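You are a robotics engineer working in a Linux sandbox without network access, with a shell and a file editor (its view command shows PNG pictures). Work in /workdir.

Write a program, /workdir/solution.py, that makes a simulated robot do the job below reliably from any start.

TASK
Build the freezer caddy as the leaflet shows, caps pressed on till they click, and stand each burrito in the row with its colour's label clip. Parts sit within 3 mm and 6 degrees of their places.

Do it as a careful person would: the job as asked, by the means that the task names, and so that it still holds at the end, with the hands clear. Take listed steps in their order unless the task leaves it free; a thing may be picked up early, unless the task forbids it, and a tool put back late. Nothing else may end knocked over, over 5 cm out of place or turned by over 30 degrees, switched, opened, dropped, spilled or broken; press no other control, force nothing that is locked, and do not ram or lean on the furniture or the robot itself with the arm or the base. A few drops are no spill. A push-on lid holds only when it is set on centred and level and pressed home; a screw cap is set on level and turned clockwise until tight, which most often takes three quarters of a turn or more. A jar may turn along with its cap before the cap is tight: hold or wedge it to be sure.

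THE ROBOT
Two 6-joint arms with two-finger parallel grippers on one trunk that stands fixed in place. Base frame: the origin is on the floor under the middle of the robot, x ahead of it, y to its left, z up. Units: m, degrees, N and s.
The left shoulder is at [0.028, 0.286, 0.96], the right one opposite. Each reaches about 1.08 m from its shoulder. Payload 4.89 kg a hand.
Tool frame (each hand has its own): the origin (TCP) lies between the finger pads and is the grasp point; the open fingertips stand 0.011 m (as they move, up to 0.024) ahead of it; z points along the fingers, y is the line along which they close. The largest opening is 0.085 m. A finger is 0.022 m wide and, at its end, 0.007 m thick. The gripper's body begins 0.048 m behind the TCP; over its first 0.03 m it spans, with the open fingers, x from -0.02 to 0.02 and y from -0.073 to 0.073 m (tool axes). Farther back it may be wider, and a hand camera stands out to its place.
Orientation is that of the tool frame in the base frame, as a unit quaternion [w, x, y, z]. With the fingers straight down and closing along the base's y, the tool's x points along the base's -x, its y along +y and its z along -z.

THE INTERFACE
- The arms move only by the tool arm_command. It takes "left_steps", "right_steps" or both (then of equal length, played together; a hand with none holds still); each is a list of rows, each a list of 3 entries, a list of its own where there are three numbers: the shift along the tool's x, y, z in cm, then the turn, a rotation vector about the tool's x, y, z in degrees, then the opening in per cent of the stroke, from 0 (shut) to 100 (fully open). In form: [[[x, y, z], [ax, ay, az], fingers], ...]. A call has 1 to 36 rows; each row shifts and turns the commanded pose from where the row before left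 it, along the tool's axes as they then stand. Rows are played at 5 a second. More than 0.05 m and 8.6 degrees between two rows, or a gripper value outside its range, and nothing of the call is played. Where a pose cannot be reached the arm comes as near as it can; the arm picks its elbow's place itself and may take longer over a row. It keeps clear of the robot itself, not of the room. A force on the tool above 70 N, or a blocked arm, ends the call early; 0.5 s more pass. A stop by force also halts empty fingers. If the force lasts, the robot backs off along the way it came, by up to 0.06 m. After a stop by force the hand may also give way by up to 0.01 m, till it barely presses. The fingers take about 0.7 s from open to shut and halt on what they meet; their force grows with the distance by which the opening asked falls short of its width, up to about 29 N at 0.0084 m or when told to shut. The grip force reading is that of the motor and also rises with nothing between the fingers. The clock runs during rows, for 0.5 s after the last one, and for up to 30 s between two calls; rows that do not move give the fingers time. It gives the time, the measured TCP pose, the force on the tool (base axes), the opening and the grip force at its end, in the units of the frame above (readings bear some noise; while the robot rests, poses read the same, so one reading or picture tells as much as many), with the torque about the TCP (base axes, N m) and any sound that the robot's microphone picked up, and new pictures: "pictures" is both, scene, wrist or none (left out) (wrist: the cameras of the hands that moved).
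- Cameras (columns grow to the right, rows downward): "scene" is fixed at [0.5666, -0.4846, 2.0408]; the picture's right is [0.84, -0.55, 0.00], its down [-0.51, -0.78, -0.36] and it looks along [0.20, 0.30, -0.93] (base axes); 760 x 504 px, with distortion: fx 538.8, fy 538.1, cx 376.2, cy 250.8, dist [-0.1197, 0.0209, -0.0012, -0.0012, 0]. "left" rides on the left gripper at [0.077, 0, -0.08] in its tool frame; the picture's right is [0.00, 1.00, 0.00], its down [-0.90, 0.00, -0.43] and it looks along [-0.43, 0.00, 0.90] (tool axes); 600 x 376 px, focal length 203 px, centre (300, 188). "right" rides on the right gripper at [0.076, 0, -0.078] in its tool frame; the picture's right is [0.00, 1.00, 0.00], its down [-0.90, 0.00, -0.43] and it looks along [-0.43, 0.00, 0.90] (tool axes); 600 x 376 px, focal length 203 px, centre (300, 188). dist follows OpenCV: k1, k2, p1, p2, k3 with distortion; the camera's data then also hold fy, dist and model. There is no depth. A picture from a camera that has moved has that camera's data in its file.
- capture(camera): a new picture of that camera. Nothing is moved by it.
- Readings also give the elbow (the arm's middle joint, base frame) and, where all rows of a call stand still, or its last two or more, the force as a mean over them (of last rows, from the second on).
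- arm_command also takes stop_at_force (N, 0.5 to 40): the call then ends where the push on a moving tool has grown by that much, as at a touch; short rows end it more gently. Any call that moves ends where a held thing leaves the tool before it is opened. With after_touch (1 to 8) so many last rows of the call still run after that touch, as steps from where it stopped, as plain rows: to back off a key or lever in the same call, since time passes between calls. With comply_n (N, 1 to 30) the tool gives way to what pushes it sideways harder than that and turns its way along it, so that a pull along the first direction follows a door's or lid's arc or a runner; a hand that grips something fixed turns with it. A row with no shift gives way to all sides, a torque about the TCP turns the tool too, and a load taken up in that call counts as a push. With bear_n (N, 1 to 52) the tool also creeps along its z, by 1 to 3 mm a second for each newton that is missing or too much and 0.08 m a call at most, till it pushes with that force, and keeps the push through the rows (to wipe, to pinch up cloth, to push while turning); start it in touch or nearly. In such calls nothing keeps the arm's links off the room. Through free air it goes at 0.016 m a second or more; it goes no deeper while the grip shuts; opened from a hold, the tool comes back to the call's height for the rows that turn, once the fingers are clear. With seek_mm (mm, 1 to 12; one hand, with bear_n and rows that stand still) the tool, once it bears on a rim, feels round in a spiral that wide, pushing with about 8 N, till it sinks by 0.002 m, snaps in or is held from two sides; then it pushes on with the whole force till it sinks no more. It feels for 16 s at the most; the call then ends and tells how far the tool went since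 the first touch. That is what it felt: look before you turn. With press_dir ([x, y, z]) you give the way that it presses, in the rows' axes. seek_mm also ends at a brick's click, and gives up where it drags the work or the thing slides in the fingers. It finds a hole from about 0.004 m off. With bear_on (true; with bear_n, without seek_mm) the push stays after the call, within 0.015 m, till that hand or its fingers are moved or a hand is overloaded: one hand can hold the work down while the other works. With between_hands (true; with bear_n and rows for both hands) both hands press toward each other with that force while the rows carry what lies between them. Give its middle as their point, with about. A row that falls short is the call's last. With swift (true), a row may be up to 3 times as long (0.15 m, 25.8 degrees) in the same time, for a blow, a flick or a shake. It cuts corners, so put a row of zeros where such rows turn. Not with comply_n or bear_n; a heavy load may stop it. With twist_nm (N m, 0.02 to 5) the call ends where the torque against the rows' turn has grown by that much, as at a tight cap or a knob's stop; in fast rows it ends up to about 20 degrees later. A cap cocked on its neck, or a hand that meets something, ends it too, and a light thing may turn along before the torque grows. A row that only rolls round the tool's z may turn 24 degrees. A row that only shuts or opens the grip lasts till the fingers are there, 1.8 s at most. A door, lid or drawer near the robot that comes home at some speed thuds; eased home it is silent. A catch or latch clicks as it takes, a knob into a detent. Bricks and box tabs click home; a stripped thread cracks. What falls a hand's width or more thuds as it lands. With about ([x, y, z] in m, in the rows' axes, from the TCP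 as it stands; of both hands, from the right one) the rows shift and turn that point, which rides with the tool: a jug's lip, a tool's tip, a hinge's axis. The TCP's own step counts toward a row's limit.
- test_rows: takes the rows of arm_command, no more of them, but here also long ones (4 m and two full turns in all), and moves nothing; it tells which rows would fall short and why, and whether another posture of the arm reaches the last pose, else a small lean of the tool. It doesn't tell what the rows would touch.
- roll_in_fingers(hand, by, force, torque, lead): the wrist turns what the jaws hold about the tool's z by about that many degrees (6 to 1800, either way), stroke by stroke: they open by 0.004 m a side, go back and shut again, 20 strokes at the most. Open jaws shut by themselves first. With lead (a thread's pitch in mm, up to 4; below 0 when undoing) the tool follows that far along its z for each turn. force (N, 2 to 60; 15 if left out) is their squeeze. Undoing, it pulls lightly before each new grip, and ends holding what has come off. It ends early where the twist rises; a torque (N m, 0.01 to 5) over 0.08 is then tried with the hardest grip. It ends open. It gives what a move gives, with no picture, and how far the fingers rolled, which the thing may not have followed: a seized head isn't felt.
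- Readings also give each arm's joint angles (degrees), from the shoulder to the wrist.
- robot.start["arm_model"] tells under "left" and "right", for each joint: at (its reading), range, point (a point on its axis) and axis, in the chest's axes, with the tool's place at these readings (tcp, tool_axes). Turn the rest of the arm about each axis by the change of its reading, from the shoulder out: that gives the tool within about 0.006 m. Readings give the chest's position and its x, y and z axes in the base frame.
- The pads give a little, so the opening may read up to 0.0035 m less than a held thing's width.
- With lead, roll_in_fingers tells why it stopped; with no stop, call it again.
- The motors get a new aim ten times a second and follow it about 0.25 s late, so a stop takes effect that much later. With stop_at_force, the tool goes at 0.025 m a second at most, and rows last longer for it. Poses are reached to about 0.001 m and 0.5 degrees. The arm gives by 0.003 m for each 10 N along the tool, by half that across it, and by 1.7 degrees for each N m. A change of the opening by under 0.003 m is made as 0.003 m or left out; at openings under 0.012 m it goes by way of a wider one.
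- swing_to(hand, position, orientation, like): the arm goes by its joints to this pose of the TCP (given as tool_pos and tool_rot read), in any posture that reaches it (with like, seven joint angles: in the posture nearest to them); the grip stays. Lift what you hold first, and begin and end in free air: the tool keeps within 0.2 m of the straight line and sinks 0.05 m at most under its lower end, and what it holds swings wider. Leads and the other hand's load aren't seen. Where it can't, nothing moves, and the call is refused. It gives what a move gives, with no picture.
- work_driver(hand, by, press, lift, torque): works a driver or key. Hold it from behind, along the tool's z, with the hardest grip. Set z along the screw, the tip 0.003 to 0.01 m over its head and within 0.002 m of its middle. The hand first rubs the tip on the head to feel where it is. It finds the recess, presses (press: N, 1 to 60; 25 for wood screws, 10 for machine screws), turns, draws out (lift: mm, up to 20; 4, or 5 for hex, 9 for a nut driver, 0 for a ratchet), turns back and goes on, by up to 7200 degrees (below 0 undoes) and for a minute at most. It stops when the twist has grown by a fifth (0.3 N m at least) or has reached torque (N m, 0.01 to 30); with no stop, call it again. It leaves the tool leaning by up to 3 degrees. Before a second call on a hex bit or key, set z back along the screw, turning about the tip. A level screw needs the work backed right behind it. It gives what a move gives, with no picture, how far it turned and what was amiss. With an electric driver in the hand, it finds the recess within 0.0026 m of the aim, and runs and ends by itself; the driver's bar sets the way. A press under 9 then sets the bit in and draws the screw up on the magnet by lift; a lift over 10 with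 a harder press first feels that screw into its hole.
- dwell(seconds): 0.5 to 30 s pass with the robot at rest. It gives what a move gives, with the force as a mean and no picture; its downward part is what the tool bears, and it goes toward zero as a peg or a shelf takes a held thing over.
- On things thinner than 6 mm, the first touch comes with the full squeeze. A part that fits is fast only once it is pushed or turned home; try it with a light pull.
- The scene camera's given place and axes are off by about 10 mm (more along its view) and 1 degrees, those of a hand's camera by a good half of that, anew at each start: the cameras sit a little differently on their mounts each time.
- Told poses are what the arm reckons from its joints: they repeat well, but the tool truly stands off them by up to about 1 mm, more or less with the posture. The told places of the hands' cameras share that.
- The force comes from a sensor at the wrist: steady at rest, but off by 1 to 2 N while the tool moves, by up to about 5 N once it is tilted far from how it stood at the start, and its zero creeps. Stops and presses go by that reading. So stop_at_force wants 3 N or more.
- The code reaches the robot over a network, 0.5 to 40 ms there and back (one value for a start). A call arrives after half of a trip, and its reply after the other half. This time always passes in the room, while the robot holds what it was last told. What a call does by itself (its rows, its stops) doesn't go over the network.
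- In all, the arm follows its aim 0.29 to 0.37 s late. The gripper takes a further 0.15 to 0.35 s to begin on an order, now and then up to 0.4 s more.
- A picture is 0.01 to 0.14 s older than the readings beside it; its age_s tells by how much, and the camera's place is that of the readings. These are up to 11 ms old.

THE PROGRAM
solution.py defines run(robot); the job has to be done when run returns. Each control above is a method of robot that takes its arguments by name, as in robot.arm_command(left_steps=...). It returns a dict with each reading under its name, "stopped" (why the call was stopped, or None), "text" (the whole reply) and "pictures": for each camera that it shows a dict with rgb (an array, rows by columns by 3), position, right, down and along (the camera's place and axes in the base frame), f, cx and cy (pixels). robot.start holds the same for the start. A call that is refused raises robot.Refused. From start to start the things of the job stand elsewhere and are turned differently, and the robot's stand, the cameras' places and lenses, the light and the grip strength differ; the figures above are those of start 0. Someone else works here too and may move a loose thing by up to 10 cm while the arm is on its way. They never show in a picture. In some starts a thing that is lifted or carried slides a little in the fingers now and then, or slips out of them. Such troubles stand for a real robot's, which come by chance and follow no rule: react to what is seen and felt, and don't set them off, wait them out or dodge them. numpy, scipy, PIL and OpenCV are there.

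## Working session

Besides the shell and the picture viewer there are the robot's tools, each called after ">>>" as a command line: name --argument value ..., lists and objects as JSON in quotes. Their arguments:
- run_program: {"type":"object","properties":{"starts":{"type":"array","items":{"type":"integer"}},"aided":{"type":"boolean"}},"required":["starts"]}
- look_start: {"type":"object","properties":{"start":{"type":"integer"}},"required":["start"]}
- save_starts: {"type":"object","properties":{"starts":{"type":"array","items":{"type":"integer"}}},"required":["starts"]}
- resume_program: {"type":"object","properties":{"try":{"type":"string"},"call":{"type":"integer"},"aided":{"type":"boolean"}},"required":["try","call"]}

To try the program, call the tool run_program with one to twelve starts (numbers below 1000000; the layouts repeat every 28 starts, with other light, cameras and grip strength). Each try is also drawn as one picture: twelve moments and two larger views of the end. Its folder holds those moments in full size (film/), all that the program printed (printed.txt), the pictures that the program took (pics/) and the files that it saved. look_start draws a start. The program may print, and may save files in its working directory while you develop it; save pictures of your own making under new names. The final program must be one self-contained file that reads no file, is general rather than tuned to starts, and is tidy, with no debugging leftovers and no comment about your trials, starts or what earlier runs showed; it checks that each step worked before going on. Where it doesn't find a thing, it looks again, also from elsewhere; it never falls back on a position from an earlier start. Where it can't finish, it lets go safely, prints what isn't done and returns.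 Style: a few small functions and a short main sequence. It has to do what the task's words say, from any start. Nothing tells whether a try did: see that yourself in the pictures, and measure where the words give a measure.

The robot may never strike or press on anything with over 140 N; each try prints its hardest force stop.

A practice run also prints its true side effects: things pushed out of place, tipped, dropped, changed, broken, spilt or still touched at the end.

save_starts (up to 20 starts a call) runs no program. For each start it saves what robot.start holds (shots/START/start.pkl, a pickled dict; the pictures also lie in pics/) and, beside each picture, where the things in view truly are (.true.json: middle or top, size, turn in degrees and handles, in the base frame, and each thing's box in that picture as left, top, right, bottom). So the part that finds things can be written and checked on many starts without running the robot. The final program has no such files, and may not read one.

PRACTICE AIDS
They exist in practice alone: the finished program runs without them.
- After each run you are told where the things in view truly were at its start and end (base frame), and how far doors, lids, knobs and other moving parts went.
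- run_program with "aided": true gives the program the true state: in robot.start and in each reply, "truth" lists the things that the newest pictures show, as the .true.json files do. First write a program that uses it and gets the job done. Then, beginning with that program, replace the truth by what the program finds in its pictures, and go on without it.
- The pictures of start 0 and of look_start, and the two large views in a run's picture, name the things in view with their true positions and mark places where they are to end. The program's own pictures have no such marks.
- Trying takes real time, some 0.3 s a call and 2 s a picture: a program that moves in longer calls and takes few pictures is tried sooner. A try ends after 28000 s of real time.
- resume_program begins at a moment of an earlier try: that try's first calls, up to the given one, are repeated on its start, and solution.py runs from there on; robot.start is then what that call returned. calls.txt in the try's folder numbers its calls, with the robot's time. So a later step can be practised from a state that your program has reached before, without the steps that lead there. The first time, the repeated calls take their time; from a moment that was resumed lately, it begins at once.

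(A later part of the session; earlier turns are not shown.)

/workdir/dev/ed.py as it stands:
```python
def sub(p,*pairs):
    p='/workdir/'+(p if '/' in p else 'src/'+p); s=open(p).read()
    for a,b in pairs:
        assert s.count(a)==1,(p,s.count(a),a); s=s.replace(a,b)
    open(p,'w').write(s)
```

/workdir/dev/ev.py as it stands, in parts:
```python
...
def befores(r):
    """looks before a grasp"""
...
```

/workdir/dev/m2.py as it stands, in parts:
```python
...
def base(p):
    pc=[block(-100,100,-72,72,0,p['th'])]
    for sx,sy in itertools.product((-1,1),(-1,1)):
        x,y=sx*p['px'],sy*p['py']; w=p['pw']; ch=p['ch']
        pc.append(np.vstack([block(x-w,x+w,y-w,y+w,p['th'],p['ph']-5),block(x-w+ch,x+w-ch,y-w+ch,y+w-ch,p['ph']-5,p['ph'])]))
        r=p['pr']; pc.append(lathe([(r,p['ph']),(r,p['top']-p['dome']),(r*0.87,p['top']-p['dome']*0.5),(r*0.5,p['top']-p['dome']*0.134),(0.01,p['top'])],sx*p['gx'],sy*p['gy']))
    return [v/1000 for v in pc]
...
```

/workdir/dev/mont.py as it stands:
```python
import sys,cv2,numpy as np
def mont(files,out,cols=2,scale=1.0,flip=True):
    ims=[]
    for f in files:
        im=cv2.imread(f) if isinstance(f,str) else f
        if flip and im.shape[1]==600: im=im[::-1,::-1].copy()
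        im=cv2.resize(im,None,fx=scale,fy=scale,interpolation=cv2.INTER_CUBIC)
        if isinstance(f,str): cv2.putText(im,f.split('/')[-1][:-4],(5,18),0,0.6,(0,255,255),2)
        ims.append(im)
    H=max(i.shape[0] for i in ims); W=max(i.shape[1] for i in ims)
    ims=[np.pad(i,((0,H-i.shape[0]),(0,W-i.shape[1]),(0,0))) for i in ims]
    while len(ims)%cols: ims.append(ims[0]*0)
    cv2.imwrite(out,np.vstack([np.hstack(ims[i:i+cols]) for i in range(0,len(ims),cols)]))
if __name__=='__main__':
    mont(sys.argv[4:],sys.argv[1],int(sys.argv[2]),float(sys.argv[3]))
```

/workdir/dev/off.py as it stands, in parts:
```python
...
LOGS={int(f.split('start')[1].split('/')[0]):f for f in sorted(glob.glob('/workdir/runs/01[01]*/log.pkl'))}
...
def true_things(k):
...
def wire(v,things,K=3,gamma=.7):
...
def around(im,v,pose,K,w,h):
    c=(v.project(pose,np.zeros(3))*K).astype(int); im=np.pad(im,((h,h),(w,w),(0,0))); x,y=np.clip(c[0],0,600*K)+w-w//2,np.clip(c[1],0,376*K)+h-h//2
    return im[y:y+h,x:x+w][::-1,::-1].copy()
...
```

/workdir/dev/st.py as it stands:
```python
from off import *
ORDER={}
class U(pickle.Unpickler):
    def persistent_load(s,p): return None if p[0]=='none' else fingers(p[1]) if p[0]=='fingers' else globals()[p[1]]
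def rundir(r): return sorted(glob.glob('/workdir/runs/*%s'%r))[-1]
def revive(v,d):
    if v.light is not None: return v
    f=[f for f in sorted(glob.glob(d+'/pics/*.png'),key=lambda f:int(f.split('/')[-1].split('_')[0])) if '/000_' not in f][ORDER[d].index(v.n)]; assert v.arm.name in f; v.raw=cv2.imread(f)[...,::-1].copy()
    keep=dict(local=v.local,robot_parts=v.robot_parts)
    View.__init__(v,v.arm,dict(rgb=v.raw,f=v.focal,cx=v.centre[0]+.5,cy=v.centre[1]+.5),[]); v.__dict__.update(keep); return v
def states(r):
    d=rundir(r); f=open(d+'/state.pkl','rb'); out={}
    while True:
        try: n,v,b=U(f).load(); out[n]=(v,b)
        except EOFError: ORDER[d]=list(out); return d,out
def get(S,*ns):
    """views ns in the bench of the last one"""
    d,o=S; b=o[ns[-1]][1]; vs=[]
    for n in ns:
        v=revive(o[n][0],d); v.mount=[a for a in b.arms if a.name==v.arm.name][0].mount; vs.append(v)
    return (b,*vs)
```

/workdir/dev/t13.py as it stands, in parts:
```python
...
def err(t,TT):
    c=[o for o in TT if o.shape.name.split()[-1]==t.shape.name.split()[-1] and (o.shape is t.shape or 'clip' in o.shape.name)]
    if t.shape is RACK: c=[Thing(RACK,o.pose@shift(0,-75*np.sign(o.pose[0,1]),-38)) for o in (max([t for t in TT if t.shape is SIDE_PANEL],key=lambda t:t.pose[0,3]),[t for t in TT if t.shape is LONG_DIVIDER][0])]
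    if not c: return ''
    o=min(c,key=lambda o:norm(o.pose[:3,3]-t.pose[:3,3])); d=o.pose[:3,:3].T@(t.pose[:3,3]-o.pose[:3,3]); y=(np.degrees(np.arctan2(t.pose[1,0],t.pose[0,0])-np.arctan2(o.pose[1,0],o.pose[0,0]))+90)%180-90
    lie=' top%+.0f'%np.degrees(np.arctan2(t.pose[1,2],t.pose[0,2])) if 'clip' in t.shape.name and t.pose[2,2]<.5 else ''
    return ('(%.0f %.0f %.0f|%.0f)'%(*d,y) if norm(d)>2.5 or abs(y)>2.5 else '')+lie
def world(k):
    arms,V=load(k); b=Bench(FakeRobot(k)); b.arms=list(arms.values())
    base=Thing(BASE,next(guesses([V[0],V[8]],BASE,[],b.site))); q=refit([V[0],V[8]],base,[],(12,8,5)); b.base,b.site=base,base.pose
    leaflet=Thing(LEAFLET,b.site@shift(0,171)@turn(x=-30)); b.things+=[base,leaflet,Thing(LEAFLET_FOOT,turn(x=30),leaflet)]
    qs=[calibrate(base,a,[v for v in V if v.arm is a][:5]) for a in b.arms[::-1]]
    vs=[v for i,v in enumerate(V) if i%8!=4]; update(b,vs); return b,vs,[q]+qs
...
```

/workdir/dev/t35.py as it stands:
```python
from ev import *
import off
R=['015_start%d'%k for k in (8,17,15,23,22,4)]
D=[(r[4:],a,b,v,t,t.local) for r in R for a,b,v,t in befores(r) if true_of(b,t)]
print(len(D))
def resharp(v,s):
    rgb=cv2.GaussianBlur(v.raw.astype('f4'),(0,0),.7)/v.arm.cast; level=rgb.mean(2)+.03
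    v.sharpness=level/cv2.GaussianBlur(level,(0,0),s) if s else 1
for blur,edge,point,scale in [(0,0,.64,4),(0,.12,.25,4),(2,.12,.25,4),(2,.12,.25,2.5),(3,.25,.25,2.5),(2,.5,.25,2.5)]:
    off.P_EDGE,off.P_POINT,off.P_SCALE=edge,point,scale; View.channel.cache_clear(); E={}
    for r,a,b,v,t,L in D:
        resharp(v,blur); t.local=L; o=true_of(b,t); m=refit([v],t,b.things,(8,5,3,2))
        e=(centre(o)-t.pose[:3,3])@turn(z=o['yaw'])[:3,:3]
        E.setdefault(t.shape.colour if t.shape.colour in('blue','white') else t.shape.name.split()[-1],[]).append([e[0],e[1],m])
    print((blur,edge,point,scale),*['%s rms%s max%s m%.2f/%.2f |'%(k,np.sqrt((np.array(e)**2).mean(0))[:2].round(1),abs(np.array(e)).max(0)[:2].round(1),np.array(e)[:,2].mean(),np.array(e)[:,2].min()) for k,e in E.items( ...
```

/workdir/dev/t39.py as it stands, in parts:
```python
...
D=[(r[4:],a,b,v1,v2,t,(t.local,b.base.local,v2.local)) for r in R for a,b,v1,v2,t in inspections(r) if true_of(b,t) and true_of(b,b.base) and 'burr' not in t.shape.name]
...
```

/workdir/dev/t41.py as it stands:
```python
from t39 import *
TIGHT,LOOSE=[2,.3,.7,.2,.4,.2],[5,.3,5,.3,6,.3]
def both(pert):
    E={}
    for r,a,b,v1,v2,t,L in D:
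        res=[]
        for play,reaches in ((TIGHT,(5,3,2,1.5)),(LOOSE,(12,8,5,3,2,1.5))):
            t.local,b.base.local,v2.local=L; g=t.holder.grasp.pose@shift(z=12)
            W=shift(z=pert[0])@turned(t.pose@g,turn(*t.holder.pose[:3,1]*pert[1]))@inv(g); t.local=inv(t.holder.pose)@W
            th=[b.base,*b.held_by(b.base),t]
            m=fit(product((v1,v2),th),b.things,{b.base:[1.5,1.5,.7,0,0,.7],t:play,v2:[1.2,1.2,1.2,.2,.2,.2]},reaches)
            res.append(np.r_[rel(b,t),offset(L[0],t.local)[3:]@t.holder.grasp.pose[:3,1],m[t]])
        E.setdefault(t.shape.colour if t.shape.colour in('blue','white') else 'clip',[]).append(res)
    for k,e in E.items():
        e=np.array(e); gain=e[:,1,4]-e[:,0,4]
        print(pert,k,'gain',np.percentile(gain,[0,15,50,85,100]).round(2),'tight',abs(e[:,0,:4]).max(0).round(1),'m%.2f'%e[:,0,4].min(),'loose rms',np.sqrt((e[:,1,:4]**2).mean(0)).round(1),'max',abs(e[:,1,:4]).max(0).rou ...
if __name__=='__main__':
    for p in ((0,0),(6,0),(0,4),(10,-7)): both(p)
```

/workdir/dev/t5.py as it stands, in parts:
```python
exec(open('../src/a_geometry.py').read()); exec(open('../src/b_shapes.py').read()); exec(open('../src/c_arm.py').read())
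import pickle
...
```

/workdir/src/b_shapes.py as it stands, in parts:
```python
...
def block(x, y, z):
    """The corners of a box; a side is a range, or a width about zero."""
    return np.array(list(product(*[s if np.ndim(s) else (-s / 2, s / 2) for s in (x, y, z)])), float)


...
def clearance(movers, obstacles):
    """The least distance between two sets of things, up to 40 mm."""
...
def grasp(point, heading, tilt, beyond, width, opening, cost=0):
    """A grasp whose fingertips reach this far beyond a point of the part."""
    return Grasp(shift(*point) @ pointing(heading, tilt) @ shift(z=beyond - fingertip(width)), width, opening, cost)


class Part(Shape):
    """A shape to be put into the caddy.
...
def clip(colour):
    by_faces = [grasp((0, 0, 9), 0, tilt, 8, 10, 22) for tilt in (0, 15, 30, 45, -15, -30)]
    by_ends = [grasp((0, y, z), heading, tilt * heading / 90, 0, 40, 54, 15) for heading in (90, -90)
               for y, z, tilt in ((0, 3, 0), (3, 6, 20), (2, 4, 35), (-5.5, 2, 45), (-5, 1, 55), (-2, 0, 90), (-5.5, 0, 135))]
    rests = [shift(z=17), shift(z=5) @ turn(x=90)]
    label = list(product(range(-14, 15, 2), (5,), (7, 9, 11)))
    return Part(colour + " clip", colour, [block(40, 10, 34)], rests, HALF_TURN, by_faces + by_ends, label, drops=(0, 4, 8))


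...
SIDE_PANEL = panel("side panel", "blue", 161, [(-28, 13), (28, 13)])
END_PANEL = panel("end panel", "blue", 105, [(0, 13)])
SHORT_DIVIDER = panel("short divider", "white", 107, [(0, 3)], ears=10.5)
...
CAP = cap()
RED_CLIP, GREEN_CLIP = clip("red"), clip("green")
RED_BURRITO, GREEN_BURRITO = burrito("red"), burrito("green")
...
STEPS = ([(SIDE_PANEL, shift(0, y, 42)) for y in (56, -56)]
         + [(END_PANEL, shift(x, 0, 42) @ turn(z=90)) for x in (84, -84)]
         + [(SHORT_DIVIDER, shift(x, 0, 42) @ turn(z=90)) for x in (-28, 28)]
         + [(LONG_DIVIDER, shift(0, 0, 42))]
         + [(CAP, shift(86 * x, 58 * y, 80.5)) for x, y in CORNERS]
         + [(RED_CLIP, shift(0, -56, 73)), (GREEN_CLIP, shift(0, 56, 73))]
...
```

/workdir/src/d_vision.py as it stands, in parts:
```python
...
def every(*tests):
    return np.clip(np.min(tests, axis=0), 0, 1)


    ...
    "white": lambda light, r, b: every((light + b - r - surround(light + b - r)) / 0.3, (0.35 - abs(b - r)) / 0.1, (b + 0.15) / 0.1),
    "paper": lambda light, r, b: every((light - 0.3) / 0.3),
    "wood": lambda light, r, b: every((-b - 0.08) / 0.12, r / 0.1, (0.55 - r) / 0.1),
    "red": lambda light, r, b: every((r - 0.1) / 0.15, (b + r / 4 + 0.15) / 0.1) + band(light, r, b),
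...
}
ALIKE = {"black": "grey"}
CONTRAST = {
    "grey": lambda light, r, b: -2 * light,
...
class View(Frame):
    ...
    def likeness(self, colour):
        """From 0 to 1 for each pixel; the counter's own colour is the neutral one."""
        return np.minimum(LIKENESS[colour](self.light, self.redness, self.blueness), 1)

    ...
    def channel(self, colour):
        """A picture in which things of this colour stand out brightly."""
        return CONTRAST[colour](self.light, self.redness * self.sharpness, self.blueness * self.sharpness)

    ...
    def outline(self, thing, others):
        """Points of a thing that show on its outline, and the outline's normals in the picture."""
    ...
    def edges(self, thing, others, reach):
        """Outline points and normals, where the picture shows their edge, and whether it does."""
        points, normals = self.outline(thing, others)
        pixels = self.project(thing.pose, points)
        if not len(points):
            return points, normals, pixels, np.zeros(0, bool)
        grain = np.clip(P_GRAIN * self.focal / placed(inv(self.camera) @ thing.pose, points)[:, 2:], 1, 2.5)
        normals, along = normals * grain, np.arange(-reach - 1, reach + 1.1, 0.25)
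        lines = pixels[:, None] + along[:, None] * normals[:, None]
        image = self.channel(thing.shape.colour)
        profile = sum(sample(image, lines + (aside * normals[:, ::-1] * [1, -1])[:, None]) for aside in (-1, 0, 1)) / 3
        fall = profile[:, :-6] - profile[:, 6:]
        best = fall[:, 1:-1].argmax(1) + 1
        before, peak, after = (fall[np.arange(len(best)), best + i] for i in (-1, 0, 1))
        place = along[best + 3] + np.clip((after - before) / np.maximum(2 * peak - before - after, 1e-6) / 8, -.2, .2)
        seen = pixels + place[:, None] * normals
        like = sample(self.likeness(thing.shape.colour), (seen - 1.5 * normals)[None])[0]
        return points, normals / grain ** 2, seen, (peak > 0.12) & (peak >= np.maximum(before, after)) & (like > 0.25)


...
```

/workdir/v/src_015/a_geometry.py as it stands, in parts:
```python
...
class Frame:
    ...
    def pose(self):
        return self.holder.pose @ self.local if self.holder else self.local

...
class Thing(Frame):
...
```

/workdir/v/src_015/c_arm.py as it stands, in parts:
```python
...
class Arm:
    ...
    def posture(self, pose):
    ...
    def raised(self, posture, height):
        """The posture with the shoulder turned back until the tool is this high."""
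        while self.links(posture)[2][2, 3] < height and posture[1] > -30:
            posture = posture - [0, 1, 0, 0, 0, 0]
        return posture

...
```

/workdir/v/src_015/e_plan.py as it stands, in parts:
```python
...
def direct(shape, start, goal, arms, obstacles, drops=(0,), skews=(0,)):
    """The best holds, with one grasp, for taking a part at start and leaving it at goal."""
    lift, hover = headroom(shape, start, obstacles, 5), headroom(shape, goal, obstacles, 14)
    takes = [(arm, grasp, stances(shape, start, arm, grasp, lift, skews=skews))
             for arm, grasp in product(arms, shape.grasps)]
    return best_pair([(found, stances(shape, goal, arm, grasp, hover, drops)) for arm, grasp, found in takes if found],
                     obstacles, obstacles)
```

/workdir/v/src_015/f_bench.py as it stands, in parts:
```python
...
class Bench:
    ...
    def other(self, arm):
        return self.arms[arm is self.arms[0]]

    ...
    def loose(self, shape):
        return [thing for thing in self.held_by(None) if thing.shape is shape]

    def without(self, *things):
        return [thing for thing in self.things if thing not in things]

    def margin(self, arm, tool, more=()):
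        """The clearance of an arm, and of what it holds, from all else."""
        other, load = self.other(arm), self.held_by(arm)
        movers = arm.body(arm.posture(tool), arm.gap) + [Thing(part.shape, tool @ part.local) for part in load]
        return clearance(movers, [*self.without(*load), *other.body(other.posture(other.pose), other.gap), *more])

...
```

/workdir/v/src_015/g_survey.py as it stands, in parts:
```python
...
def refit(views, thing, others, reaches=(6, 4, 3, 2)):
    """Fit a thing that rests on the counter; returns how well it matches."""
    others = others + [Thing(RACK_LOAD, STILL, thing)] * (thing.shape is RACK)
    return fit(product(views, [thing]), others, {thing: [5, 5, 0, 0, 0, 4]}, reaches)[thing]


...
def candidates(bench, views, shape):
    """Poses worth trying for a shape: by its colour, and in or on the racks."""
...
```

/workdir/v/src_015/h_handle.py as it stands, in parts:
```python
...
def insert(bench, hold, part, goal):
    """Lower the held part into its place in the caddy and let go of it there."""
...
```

View /workdir/v/a.png

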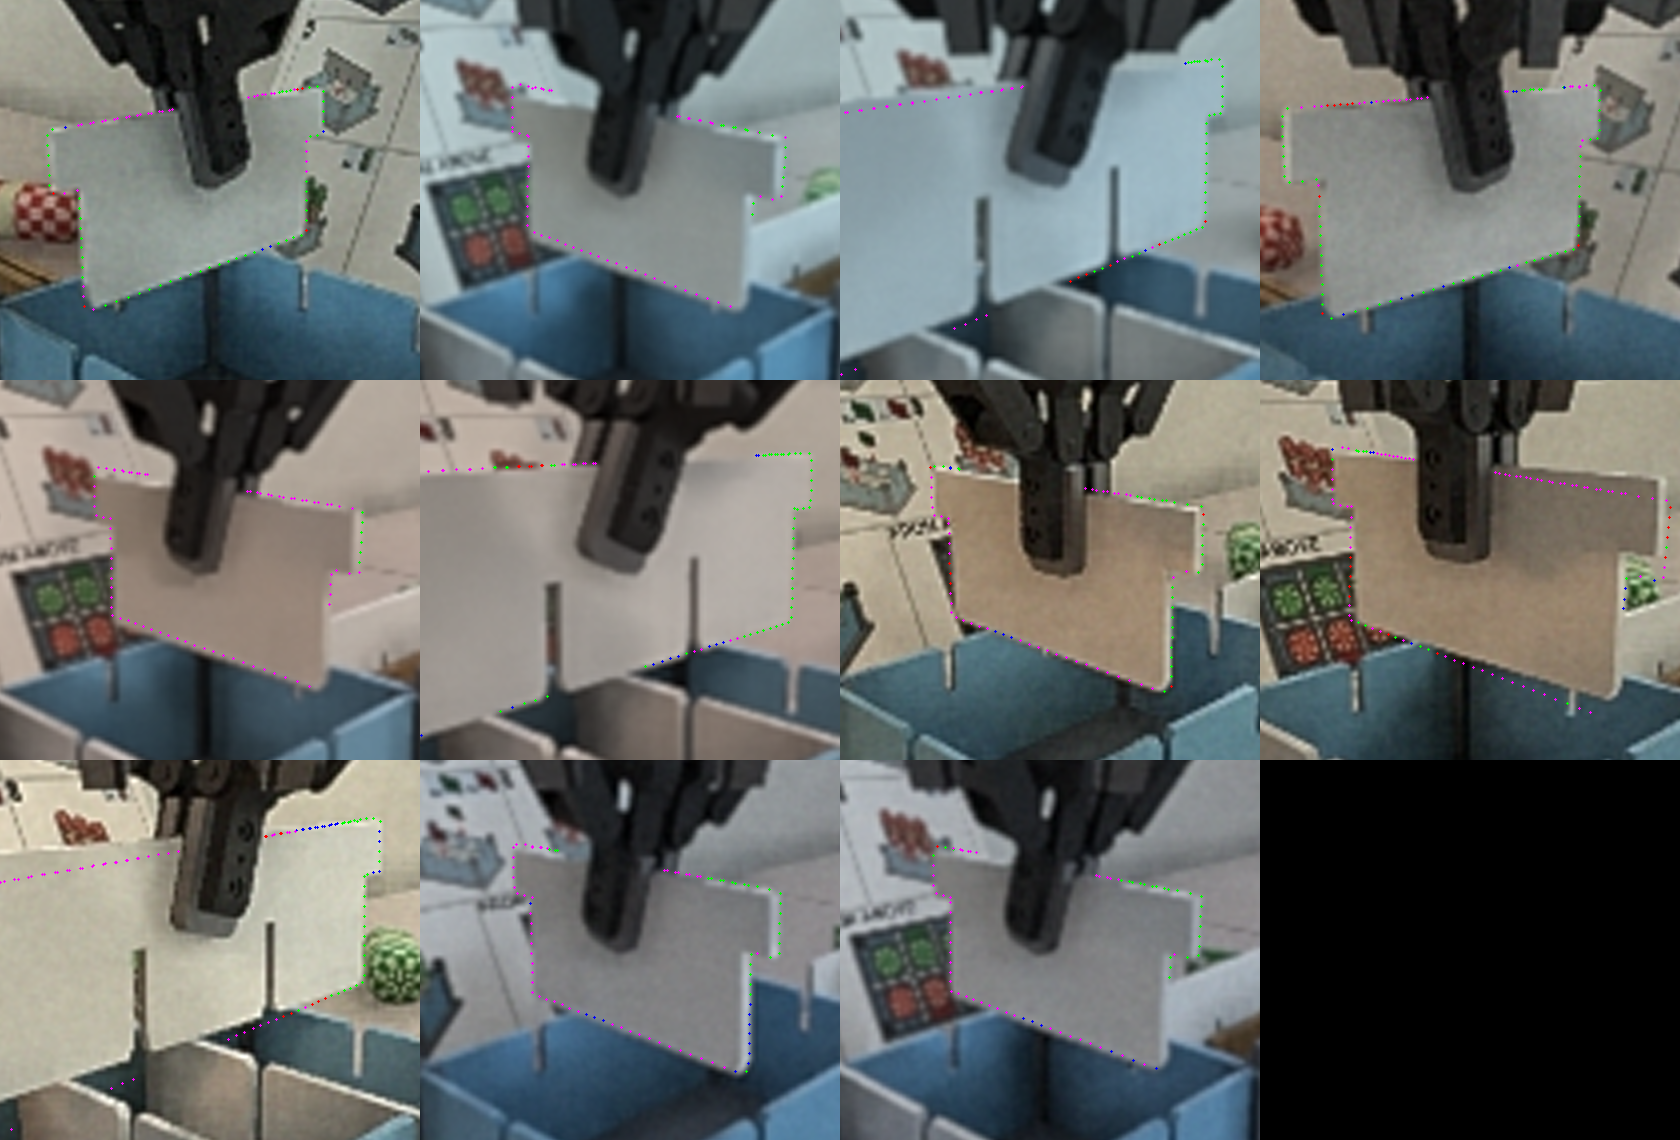

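```bash
cd /workdir && python - <<'E'
import sys; sys.path.insert(0,'dev')
from ed import sub
sub('d_vision.py',
('''    "paper": lambda light, r, b: every((light - 0.3) / 0.3),''','''    "paper": lambda light, r, b: every((light - 0.3) / 0.3),
    "pale": lambda light, r, b: every((light - 0.35) / 0.2, (0.35 - abs(b - r)) / 0.1, (b + 0.2) / 0.1, (r + 0.15) / 0.1),'''),
('''self.likeness(thing.shape.colour), (seen''','''self.likeness(IN_SHADE.get(colour, colour)), (seen'''),
('''        image = self.channel(thing.shape.colour)
''','''        colour = thing.shape.colour
        image = self.channel(colour)
'''),
('''        best = fall[''','''        if colour == "white":
            fall = np.maximum(fall, -fall * P_BACK)
        best = fall['''),
('ALIKE = {"black": "grey"}\n','ALIKE, IN_SHADE = {"black": "grey"}, {"white": "pale"}\nP_BACK = 0\n'))
E
cd dev && cat > t43.py <<'E'
from t41 import *
D[:]=[d for d in D if d[5].shape.colour=='white']
for back in (0,.5,1):
    off.P_BACK=back; print(back)
    for p in ((0,0),(6,0),(0,4),(10,-7)): both(p)
E
OMP_NUM_THREADS=1 python t43.py | sed -e 's/  */ /g'
```

```text
0
(0, 0) white gain [-0.19 -0.02 0. 0.01 0.08] tight [2.3 1.1 1.6 0.2] m0.59 loose rms [1.2 0.5 0.9 0.9] max [2.4 1.1 2.1 1.8]
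(6, 0) white gain [0.04 0.12 0.19 0.28 0.33] tight [2.3 1.2 6.7 0.2] m0.49 loose rms [1.2 0.5 0.9 0.9] max [2.3 1.1 2.1 2. ]
(0, 4) white gain [0.08 0.1 0.14 0.23 0.24] tight [2. 1.2 2.5 3.9] m0.50 loose rms [1. 0.5 0.6 0.7] max [2.3 1.1 1.5 1.8]
(10, -7) white gain [-0.05 0.09 0.23 0.45 0.5 ] tight [ 4. 1.3 11.4 7.1] m0.36 loose rms [2. 0.5 3.3 4. ] max [ 4.6 1.1 9. 11.2]
0.5
(0, 0) white gain [-0.08 -0.02 -0. 0.02 0.09] tight [1.3 1.1 1.4 0.2] m0.80 loose rms [0.8 0.5 0.4 0.5] max [1.7 1.1 0.9 1. ]
(6, 0) white gain [0.03 0.17 0.24 0.31 0.4 ] tight [2. 1.2 6.7 0.3] m0.53 loose rms [0.8 0.5 0.4 0.5] max [1.5 1.2 0.8 1. ]
(0, 4) white gain [0.17 0.18 0.21 0.26 0.32] tight [1.9 1.2 2.3 4.1] m0.53 loose rms [0.8 0.5 0.4 0.6] max [1.7 1.1 0.9 1.1]
(10, -7) white gain [-0.02 0.02 0.3 0.4 0.52] tight [ 3.6 1.4 11.6 7.3] m0.38 loose rms [2.3 0.5 4. 5.7] max [ 4.4 1.2 9.1 12.8]
1
(0, 0) white gain [-0.03 -0.02 0. 0.06 0.15] tight [1.7 1.1 0.9 0.1] m0.78 loose rms [1.3 0.5 0.6 0.7] max [2.5 1.1 1.3 1.8]
(6, 0) white gain [0.14 0.22 0.28 0.34 0.42] tight [3.9 1.2 6.6 0.4] m0.50 loose rms [1.3 0.5 0.6 0.7] max [2.5 1.1 1.1 2. ]
(0, 4) white gain [0.15 0.16 0.2 0.26 0.31] tight [1.9 1.2 2.4 4.1] m0.59 loose rms [1.4 0.5 0.6 0.8] max [2.5 1.1 0.9 1.9]
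(10, -7) white gain [0. 0.13 0.37 0.41 0.51] tight [ 5.9 1.3 11.2 7.3] m0.43 loose rms [2. 0.5 3.4 4.3] max [ 3.8 1.1 9.3 12.6]
```

```bash
cd /workdir && sed -i 's/^P_BACK = 0$/P_BACK = 0.5/' src/d_vision.py && cd dev && cat > t44.py <<'E'
from ev import *
ims=[]
for r in ('015_start8','015_start17'):
    for a,b,v,t in befores(r):
        if 'clip' in t.shape.name:
            refit([v],t,b.things,(8,5,3,2)); ims.append(np.vstack([around(wire(v,x,K=5,gamma=.6),v,t.pose,5,400,440) for x in ([],[t])]))
cv2.imwrite('/workdir/v/a.png',np.hstack([ims[i] for i in (1,3,5,7)]))
print([o['size'] for o in b.truth if 'clip' in o['name']])
E
OMP_NUM_THREADS=1 python t44.py
```

```text
[[0.04, 0.01, 0.034], [0.04, 0.01, 0.034]]
```

View /workdir/v/a.png

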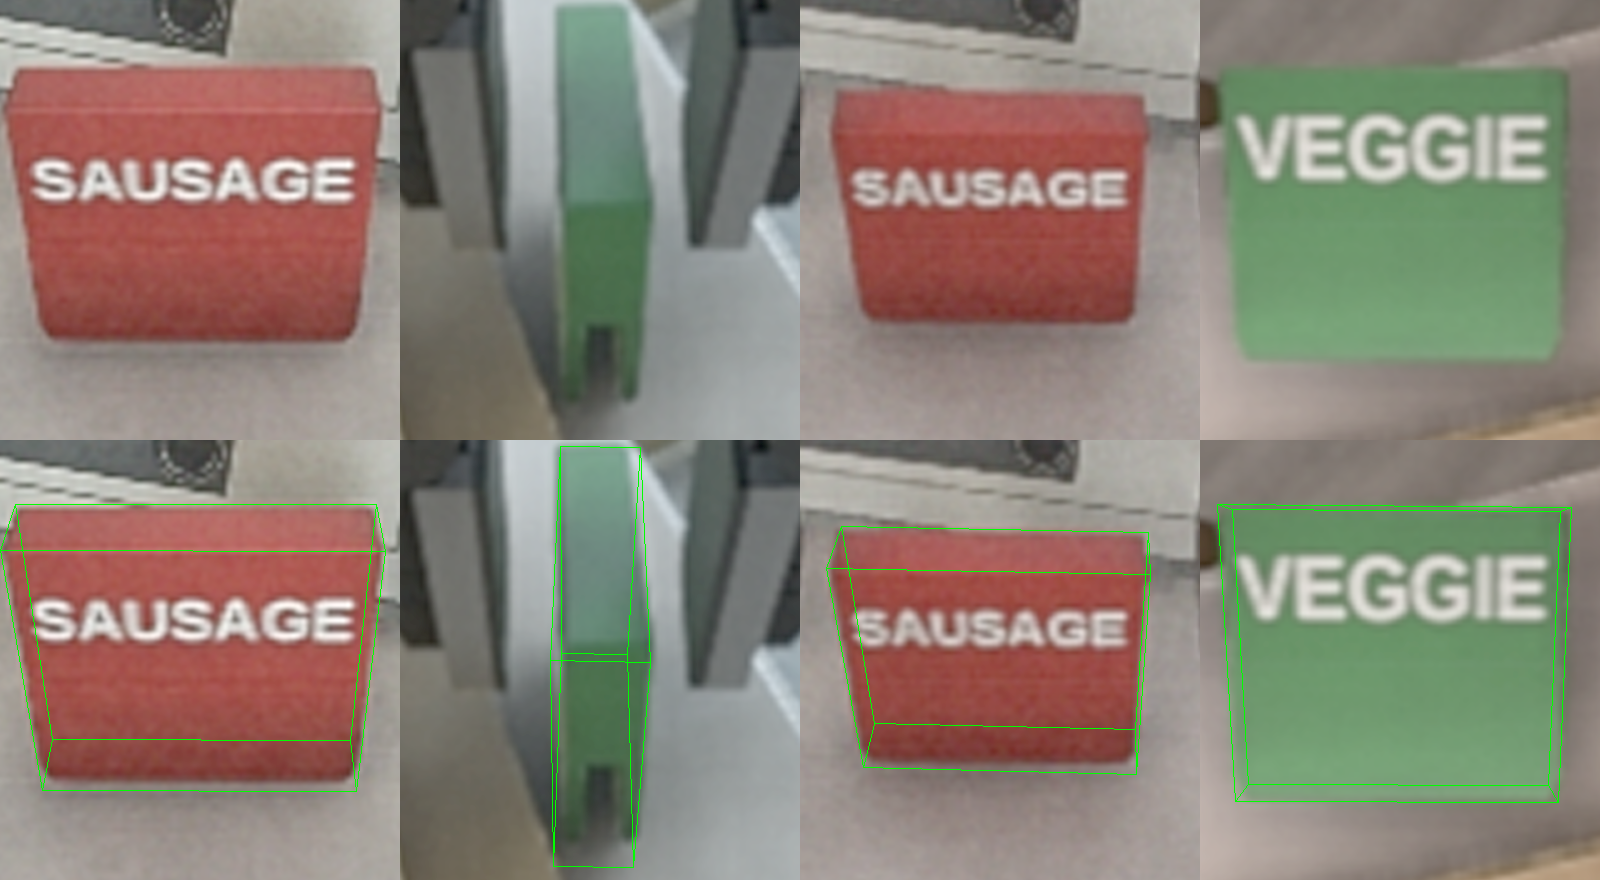

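```bash
cd /workdir && python - <<'E'
import sys; sys.path.insert(0,'dev')
from ed import sub
sub('b_shapes.py',
('''    return Part(colour + " clip", colour, [block(40, 10, 34)],''','''    body = np.r_[block(40, 9.6, (-13, 17)), block(38, 9, (-15.2, 0))]
    return Part(colour + " clip", colour, [body],'''))
E
cd dev && cat > t43.py <<'E'
from t41 import *
D[:]=[d for d in D if 'clip' in d[5].shape.name]
for p in ((0,0),(6,0),(0,4),(10,-7)): both(p)
E
OMP_NUM_THREADS=1 python t43.py | sed -e 's/  */ /g'; sed -i 's/^for blur,edge,point,scale in .*/for blur,edge,point,scale in [(2.5,.12,.25,3)]:/' t35.py;  OMP_NUM_THREADS=1 python t35.py; cat t13.py
```

```text
(0, 0) clip gain [-0.06 -0.01 0.07 0.14 0.18] tight [1.8 0.7 1.3 0.1] m0.70 loose rms [1.1 0.6 1.5 4.5] max [1.6 0.8 2.3 5.5]
(6, 0) clip gain [0.46 0.49 0.54 0.59 0.61] tight [1.8 1.2 6.9 0. ] m0.27 loose rms [1.1 0.6 1.5 4.3] max [1.6 0.9 2.2 5.3]
(0, 4) clip gain [0.02 0.03 0.06 0.17 0.24] tight [1.8 0.7 1.3 4. ] m0.68 loose rms [1.2 0.8 1.5 5.1] max [1.7 0.9 2.3 7.2]
(10, -7) clip gain [0.07 0.22 0.44 0.54 0.59] tight [ 1.1 0.8 11.1 7. ] m0.27 loose rms [1. 0.4 5. 3.9] max [1.6 0.6 9.5 6.9]
109
(2.5, 0.12, 0.25, 3) blue rms[1.  0.4] max[2.2 0.9] m0.86/0.40 | white rms[1.2 0.6] max[2.8 1.8] m0.90/0.71 | clip rms[1.1 0.6] max[2. 1.] m0.90/0.72 | burrito rms[0.5 0.6] max[1.4 1.3] m0.77/0.61 |
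from off import *
def describe(b,t): return ''
def err(t,TT):
    c=[o for o in TT if o.shape.name.split()[-1]==t.shape.name.split()[-1] and (o.shape is t.shape or 'clip' in o.shape.name)]
    if t.shape is RACK: c=[Thing(RACK,o.pose@shift(0,-75*np.sign(o.pose[0,1]),-38)) for o in (max([t for t in TT if t.shape is SIDE_PANEL],key=lambda t:t.pose[0,3]),[t for t in TT if t.shape is LONG_DIVIDER][0])]
    if not c: return ''
    o=min(c,key=lambda o:norm(o.pose[:3,3]-t.pose[:3,3])); d=o.pose[:3,:3].T@(t.pose[:3,3]-o.pose[:3,3]); y=(np.degrees(np.arctan2(t.pose[1,0],t.pose[0,0])-np.arctan2(o.pose[1,0],o.pose[0,0]))+90)%180-90
    lie=' top%+.0f'%np.degrees(np.arctan2(t.pose[1,2],t.pose[0,2])) if 'clip' in t.shape.name and t.pose[2,2]<.5 else ''
    return ('(%.0f %.0f %.0f|%.0f)'%(*d,y) if norm(d)>2.5 or abs(y)>2.5 else '')+lie
def world(k):
    arms,V=load(k); b=Bench(FakeRobot(k)); b.arms=list(arms.values())
    base=Thing(BASE,next(guesses([V[0],V[8]],BASE,[],b.site))); q=refit([V[0],V[8]],base,[],(12,8,5)); b.base,b.site=base,base.pose
    leaflet=Thing(LEAFLET,b.site@shift(0,171)@turn(x=-30)); b.things+=[base,leaflet,Thing(LEAFLET_FOOT,turn(x=30),leaflet)]
    qs=[calibrate(base,a,[v for v in V if v.arm is a][:5]) for a in b.arms[::-1]]
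    vs=[v for i,v in enumerate(V) if i%8!=4]; update(b,vs); return b,vs,[q]+qs
if __name__=='__main__':
  import off; off.describe=describe; off.print=lambda *a,**k:None
  for k in [int(a) for a in sys.argv[1:]] or LOGS:
    t0=time.time(); b,vs,qs=world(k); TT=true_things(k)
    print(k,round(time.time()-t0),np.round(qs,2),len(b.things),' '.join('%s%.0f%s'%(t.shape.name[0]+t.shape.name.split()[-1][0],100*refit(vs,t,b.things,(2,)),err(t,TT)) for t in b.things[4:]),flush=True)
    pickle.dump([(t.shape.name,t.pose) for t in b.things],open('world%d.pkl'%k,'wb'))
```

```bash
cd /workdir/dev && cat > t45.py <<'E'
from t13 import *
import off; off.describe=describe; off.print=lambda *a,**k:None
for k in [int(a) for a in sys.argv[1:]] or LOGS:
    t0=time.time(); b,vs,qs=world(k); TT=true_things(k); dt=time.time()-t0
    M={}
    for t in b.things[4:]: M.setdefault(t.shape.name.split()[-1],[]).append(refit(vs,t,b.things,(2,)))
    F={}
    for s in (SIDE_PANEL,END_PANEL,SHORT_DIVIDER,RED_BURRITO,GREEN_BURRITO,RED_CLIP,GREEN_CLIP,CAP):
        F[s.name[0]+s.name.split()[-1][0]]=max(refit(vs,Thing(s,p),b.things) for p in candidates(b,vs,s))
    print(k,round(dt),np.round(qs,2),len(b.things),'min',{a[:3]:int(100*min(m)) for a,m in M.items()},'false',{a:int(100*m) for a,m in F.items() if m>.15},' '.join(t.shape.name+err(t,TT) for t in b.things[4:] if err(t,TT)),flush=True)
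    pickle.dump([(t.shape.name,t.pose) for t in b.things],open('world%d.pkl'%k,'wb'))
E
python -c "
from off import *
print(list(LOGS))"; K=($(python -c "
from off import *
print(*LOGS)")); (OMP_NUM_THREADS=1 python t45.py ${K[@]:0:6} > ../v/o1.txt 2>&1 &  OMP_NUM_THREADS=1 python t45.py ${K[@]:6} > ../v/o2.txt 2>&1; wait); cat ../v/o1.txt ../v/o2.txt | tr -d "'"
```

```text
[19, 0, 11, 14, 15, 18, 22, 23, 26, 3, 9]
19 20 [0.56 0.82 0.75] 25 min {rac: 68, pan: 72, div: 74, bur: 68, cli: 79, cap: 93} false {sd: 28, rc: 37} green burrito(1 -0 0|4)
0 20 [0.41 0.83 0.72] 25 min {rac: 75, pan: 70, div: 79, bur: 73, cli: 63, cap: 91} false {sd: 24, rc: 22} green burrito(-1 0 -2|4)
11 20 [0.33 0.8  0.83] 25 min {rac: 76, pan: 82, div: 78, bur: 74, cli: 80, cap: 96} false {gc: 22} green clip(-1 1 0|-3)
14 19 [0.5  0.81 0.69] 25 min {rac: 70, pan: 73, div: 74, bur: 70, cli: 66, cap: 97} false {sd: 66, rc: 22, gc: 16} green burrito(1 0 -0|4)
15 18 [0.49 0.81 0.75] 25 min {rac: 62, pan: 76, div: 72, bur: 72, cli: 59, cap: 91} false {sd: 18, gc: 18} green burrito(-1 -0 0|3) red clip top+16
18 20 [0.36 0.83 0.67] 25 min {rac: 75, pan: 68, div: 78, bur: 68, cli: 88, cap: 94} false {sd: 41, rc: 43} green burrito(1 0 -0|4) green clip top-63
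22 20 [0.52 0.8  0.71] 25 min {rac: 69, pan: 78, div: 84, bur: 78, cli: 82, cap: 98} false {sd: 26, rc: 33, gc: 22} green burrito(0 0 -1|3) red clip top-151
23 20 [0.54 0.82 0.78] 25 min {rac: 63, pan: 73, div: 85, bur: 76, cli: 69, cap: 80} false {sd: 39, gc: 68} green burrito(0 0 -0|3) red clip top+1 green clip(-2 0 0|-6)
26 20 [0.58 0.81 0.72] 25 min {rac: 68, pan: 63, div: 77, bur: 71, cli: 87, cap: 91} false {sd: 20, rc: 56} green burrito(1 -0 1|3)
3 20 [0.35 0.8  0.72] 25 min {rac: 56, pan: 69, div: 70, bur: 71, cli: 71, cap: 60} false {} green clip(-1 1 0|-3)
9 19 [0.38 0.83 0.81] 25 min {rac: 72, pan: 79, div: 79, bur: 69, cli: 75, cap: 95} false {sd: 17, rc: 27, gc: 34, cc: 17} green burrito(0 0 -2|3)
```

```bash
cd /workdir/dev && cat > t46.py <<'E'
from t13 import *
import off; off.describe=describe; off.print=lambda *a,**k:None
for k in [int(a) for a in sys.argv[1:]]:
    b,vs,qs=world(k)
    for s in (SIDE_PANEL,END_PANEL,SHORT_DIVIDER,RED_BURRITO,GREEN_BURRITO,RED_CLIP,GREEN_CLIP,CAP):
        for p in candidates(b,vs,s):
            t=Thing(s,p); m=refit(vs,t,b.things)
            if m>.3:
                o=min(b.things[1:],key=lambda o:clearance([t],[o]))
                n=sum(len(v.outline(t,b.things)[0]) for v in vs)
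                print(k,s.name,round(m,2),(inv(b.site)@t.pose)[:3,3].round(),'points',n,'nearest',o.shape.name,round(clearance([t],[o]),1),flush=True)
E
(OMP_NUM_THREADS=1 python t46.py 14 18 19 > ../v/o1.txt 2>&1 &  OMP_NUM_THREADS=1 python t46.py 23 26 22 > ../v/o2.txt 2>&1; wait); cat ../v/o1.txt ../v/o2.txt
```

```text
14 short divider 0.66 [-207.  267.   38.] points 70 nearest leaflet -2.0
18 short divider 0.42 [-203.  269.   38.] points 61 nearest leaflet -2.7
18 red clip 0.43 [369.  66.  17.] points 10 nearest green burrito -23.3
19 red clip 0.35 [ 410. -126.   17.] points 28 nearest green burrito -23.3
23 short divider 0.4 [-214.  260.   38.] points 154 nearest leaflet 0.9
23 green clip 0.79 [-369.   66.   17.] points 28 nearest red burrito -23.3
26 red clip 0.57 [ 397. -117.   17.] points 11 nearest green burrito -23.3
22 red clip 0.33 [ 399. -123.   17.] points 17 nearest green burrito -23.3
```

```bash
cd /workdir/dev && cat > t47.py <<'E'
from st import *
S=states('015_start17'); n=list(S[1])[-1]; b,v=get(S,n); print(n)
part=b.loose(GREEN_BURRITO)[0]
tk,lv=direct(part.shape,part.pose,b.base.pose@STEPS[-1][1],b.arms,b.without(part),part.shape.drops)
arm=tk.arm; arm.pose=tk.above; arm.gap=41.6; part.local,part.holder=inv(tk.grasp.pose),arm
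o=b.other(arm); print(arm.name,o.pose[:3,3],arm.posture(tk.above),arm.posture(lv.above))
start,end=arm.posture(arm.pose),arm.posture(lv.above)
routes = [[start, end]] + [[start, arm.raised(start, z), arm.raised(end, z), end] for z in (1070, 1150, 1250)]
ends = [(pose[:3, 3], b.margin(arm, pose)) for pose in (arm.pose, lv.above)]; print(ends)
for poses in map(arm.arc,routes):
    print([(round(b.margin(arm,p)),round(min(25, *(0.6 * m - 1 + norm(p[:3, 3] - e) / 4 for e, m in ends)))) for p in poses if b.margin(arm,p)<25])
E
OMP_NUM_THREADS=1 python t47.py
```

```text
455
right [ 450.2  379.6 1199.5] [-11.84  67.07  22.33   6.96  46.52 -59.7 ] [ 16.04  34.95  69.53 -40.46  21.66  23.4 ]
[(array([ 967.67, -293.92,  952.21]), np.float64(9.550510257216843)), (array([ 810.43,   28.16, 1104.14]), np.float64(13.38513686594436))]
[(10, 6), (10, 8), (11, 11), (12, 14), (13, 17), (14, 20), (15, 23), (15, 25), (15, 25), (14, 25), (13, 25), (12, 25), (11, 25), (10, 25), (9, 25), (9, 25), (9, 25), (13, 25), (18, 25), (24, 25), (22, 25), (13, 25), (5, 25), (-3, 25), (-10, 25), (-14, 25), (-17, 24), (-18, 21), (-10, 17), (-1, 14), (9, 10), (14, 8), (13, 7)]
[(22, 8), (19, 25), (12, 25), (6, 25), (2, 25), (-2, 25), (-4, 23), (-5, 20), (-2, 17), (4, 13), (11, 10), (14, 8), (13, 7)]
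[(23, 8), (22, 19), (14, 14), (12, 9), (13, 7)]
[(24, 8), (15, 16), (12, 10), (13, 7)]
```

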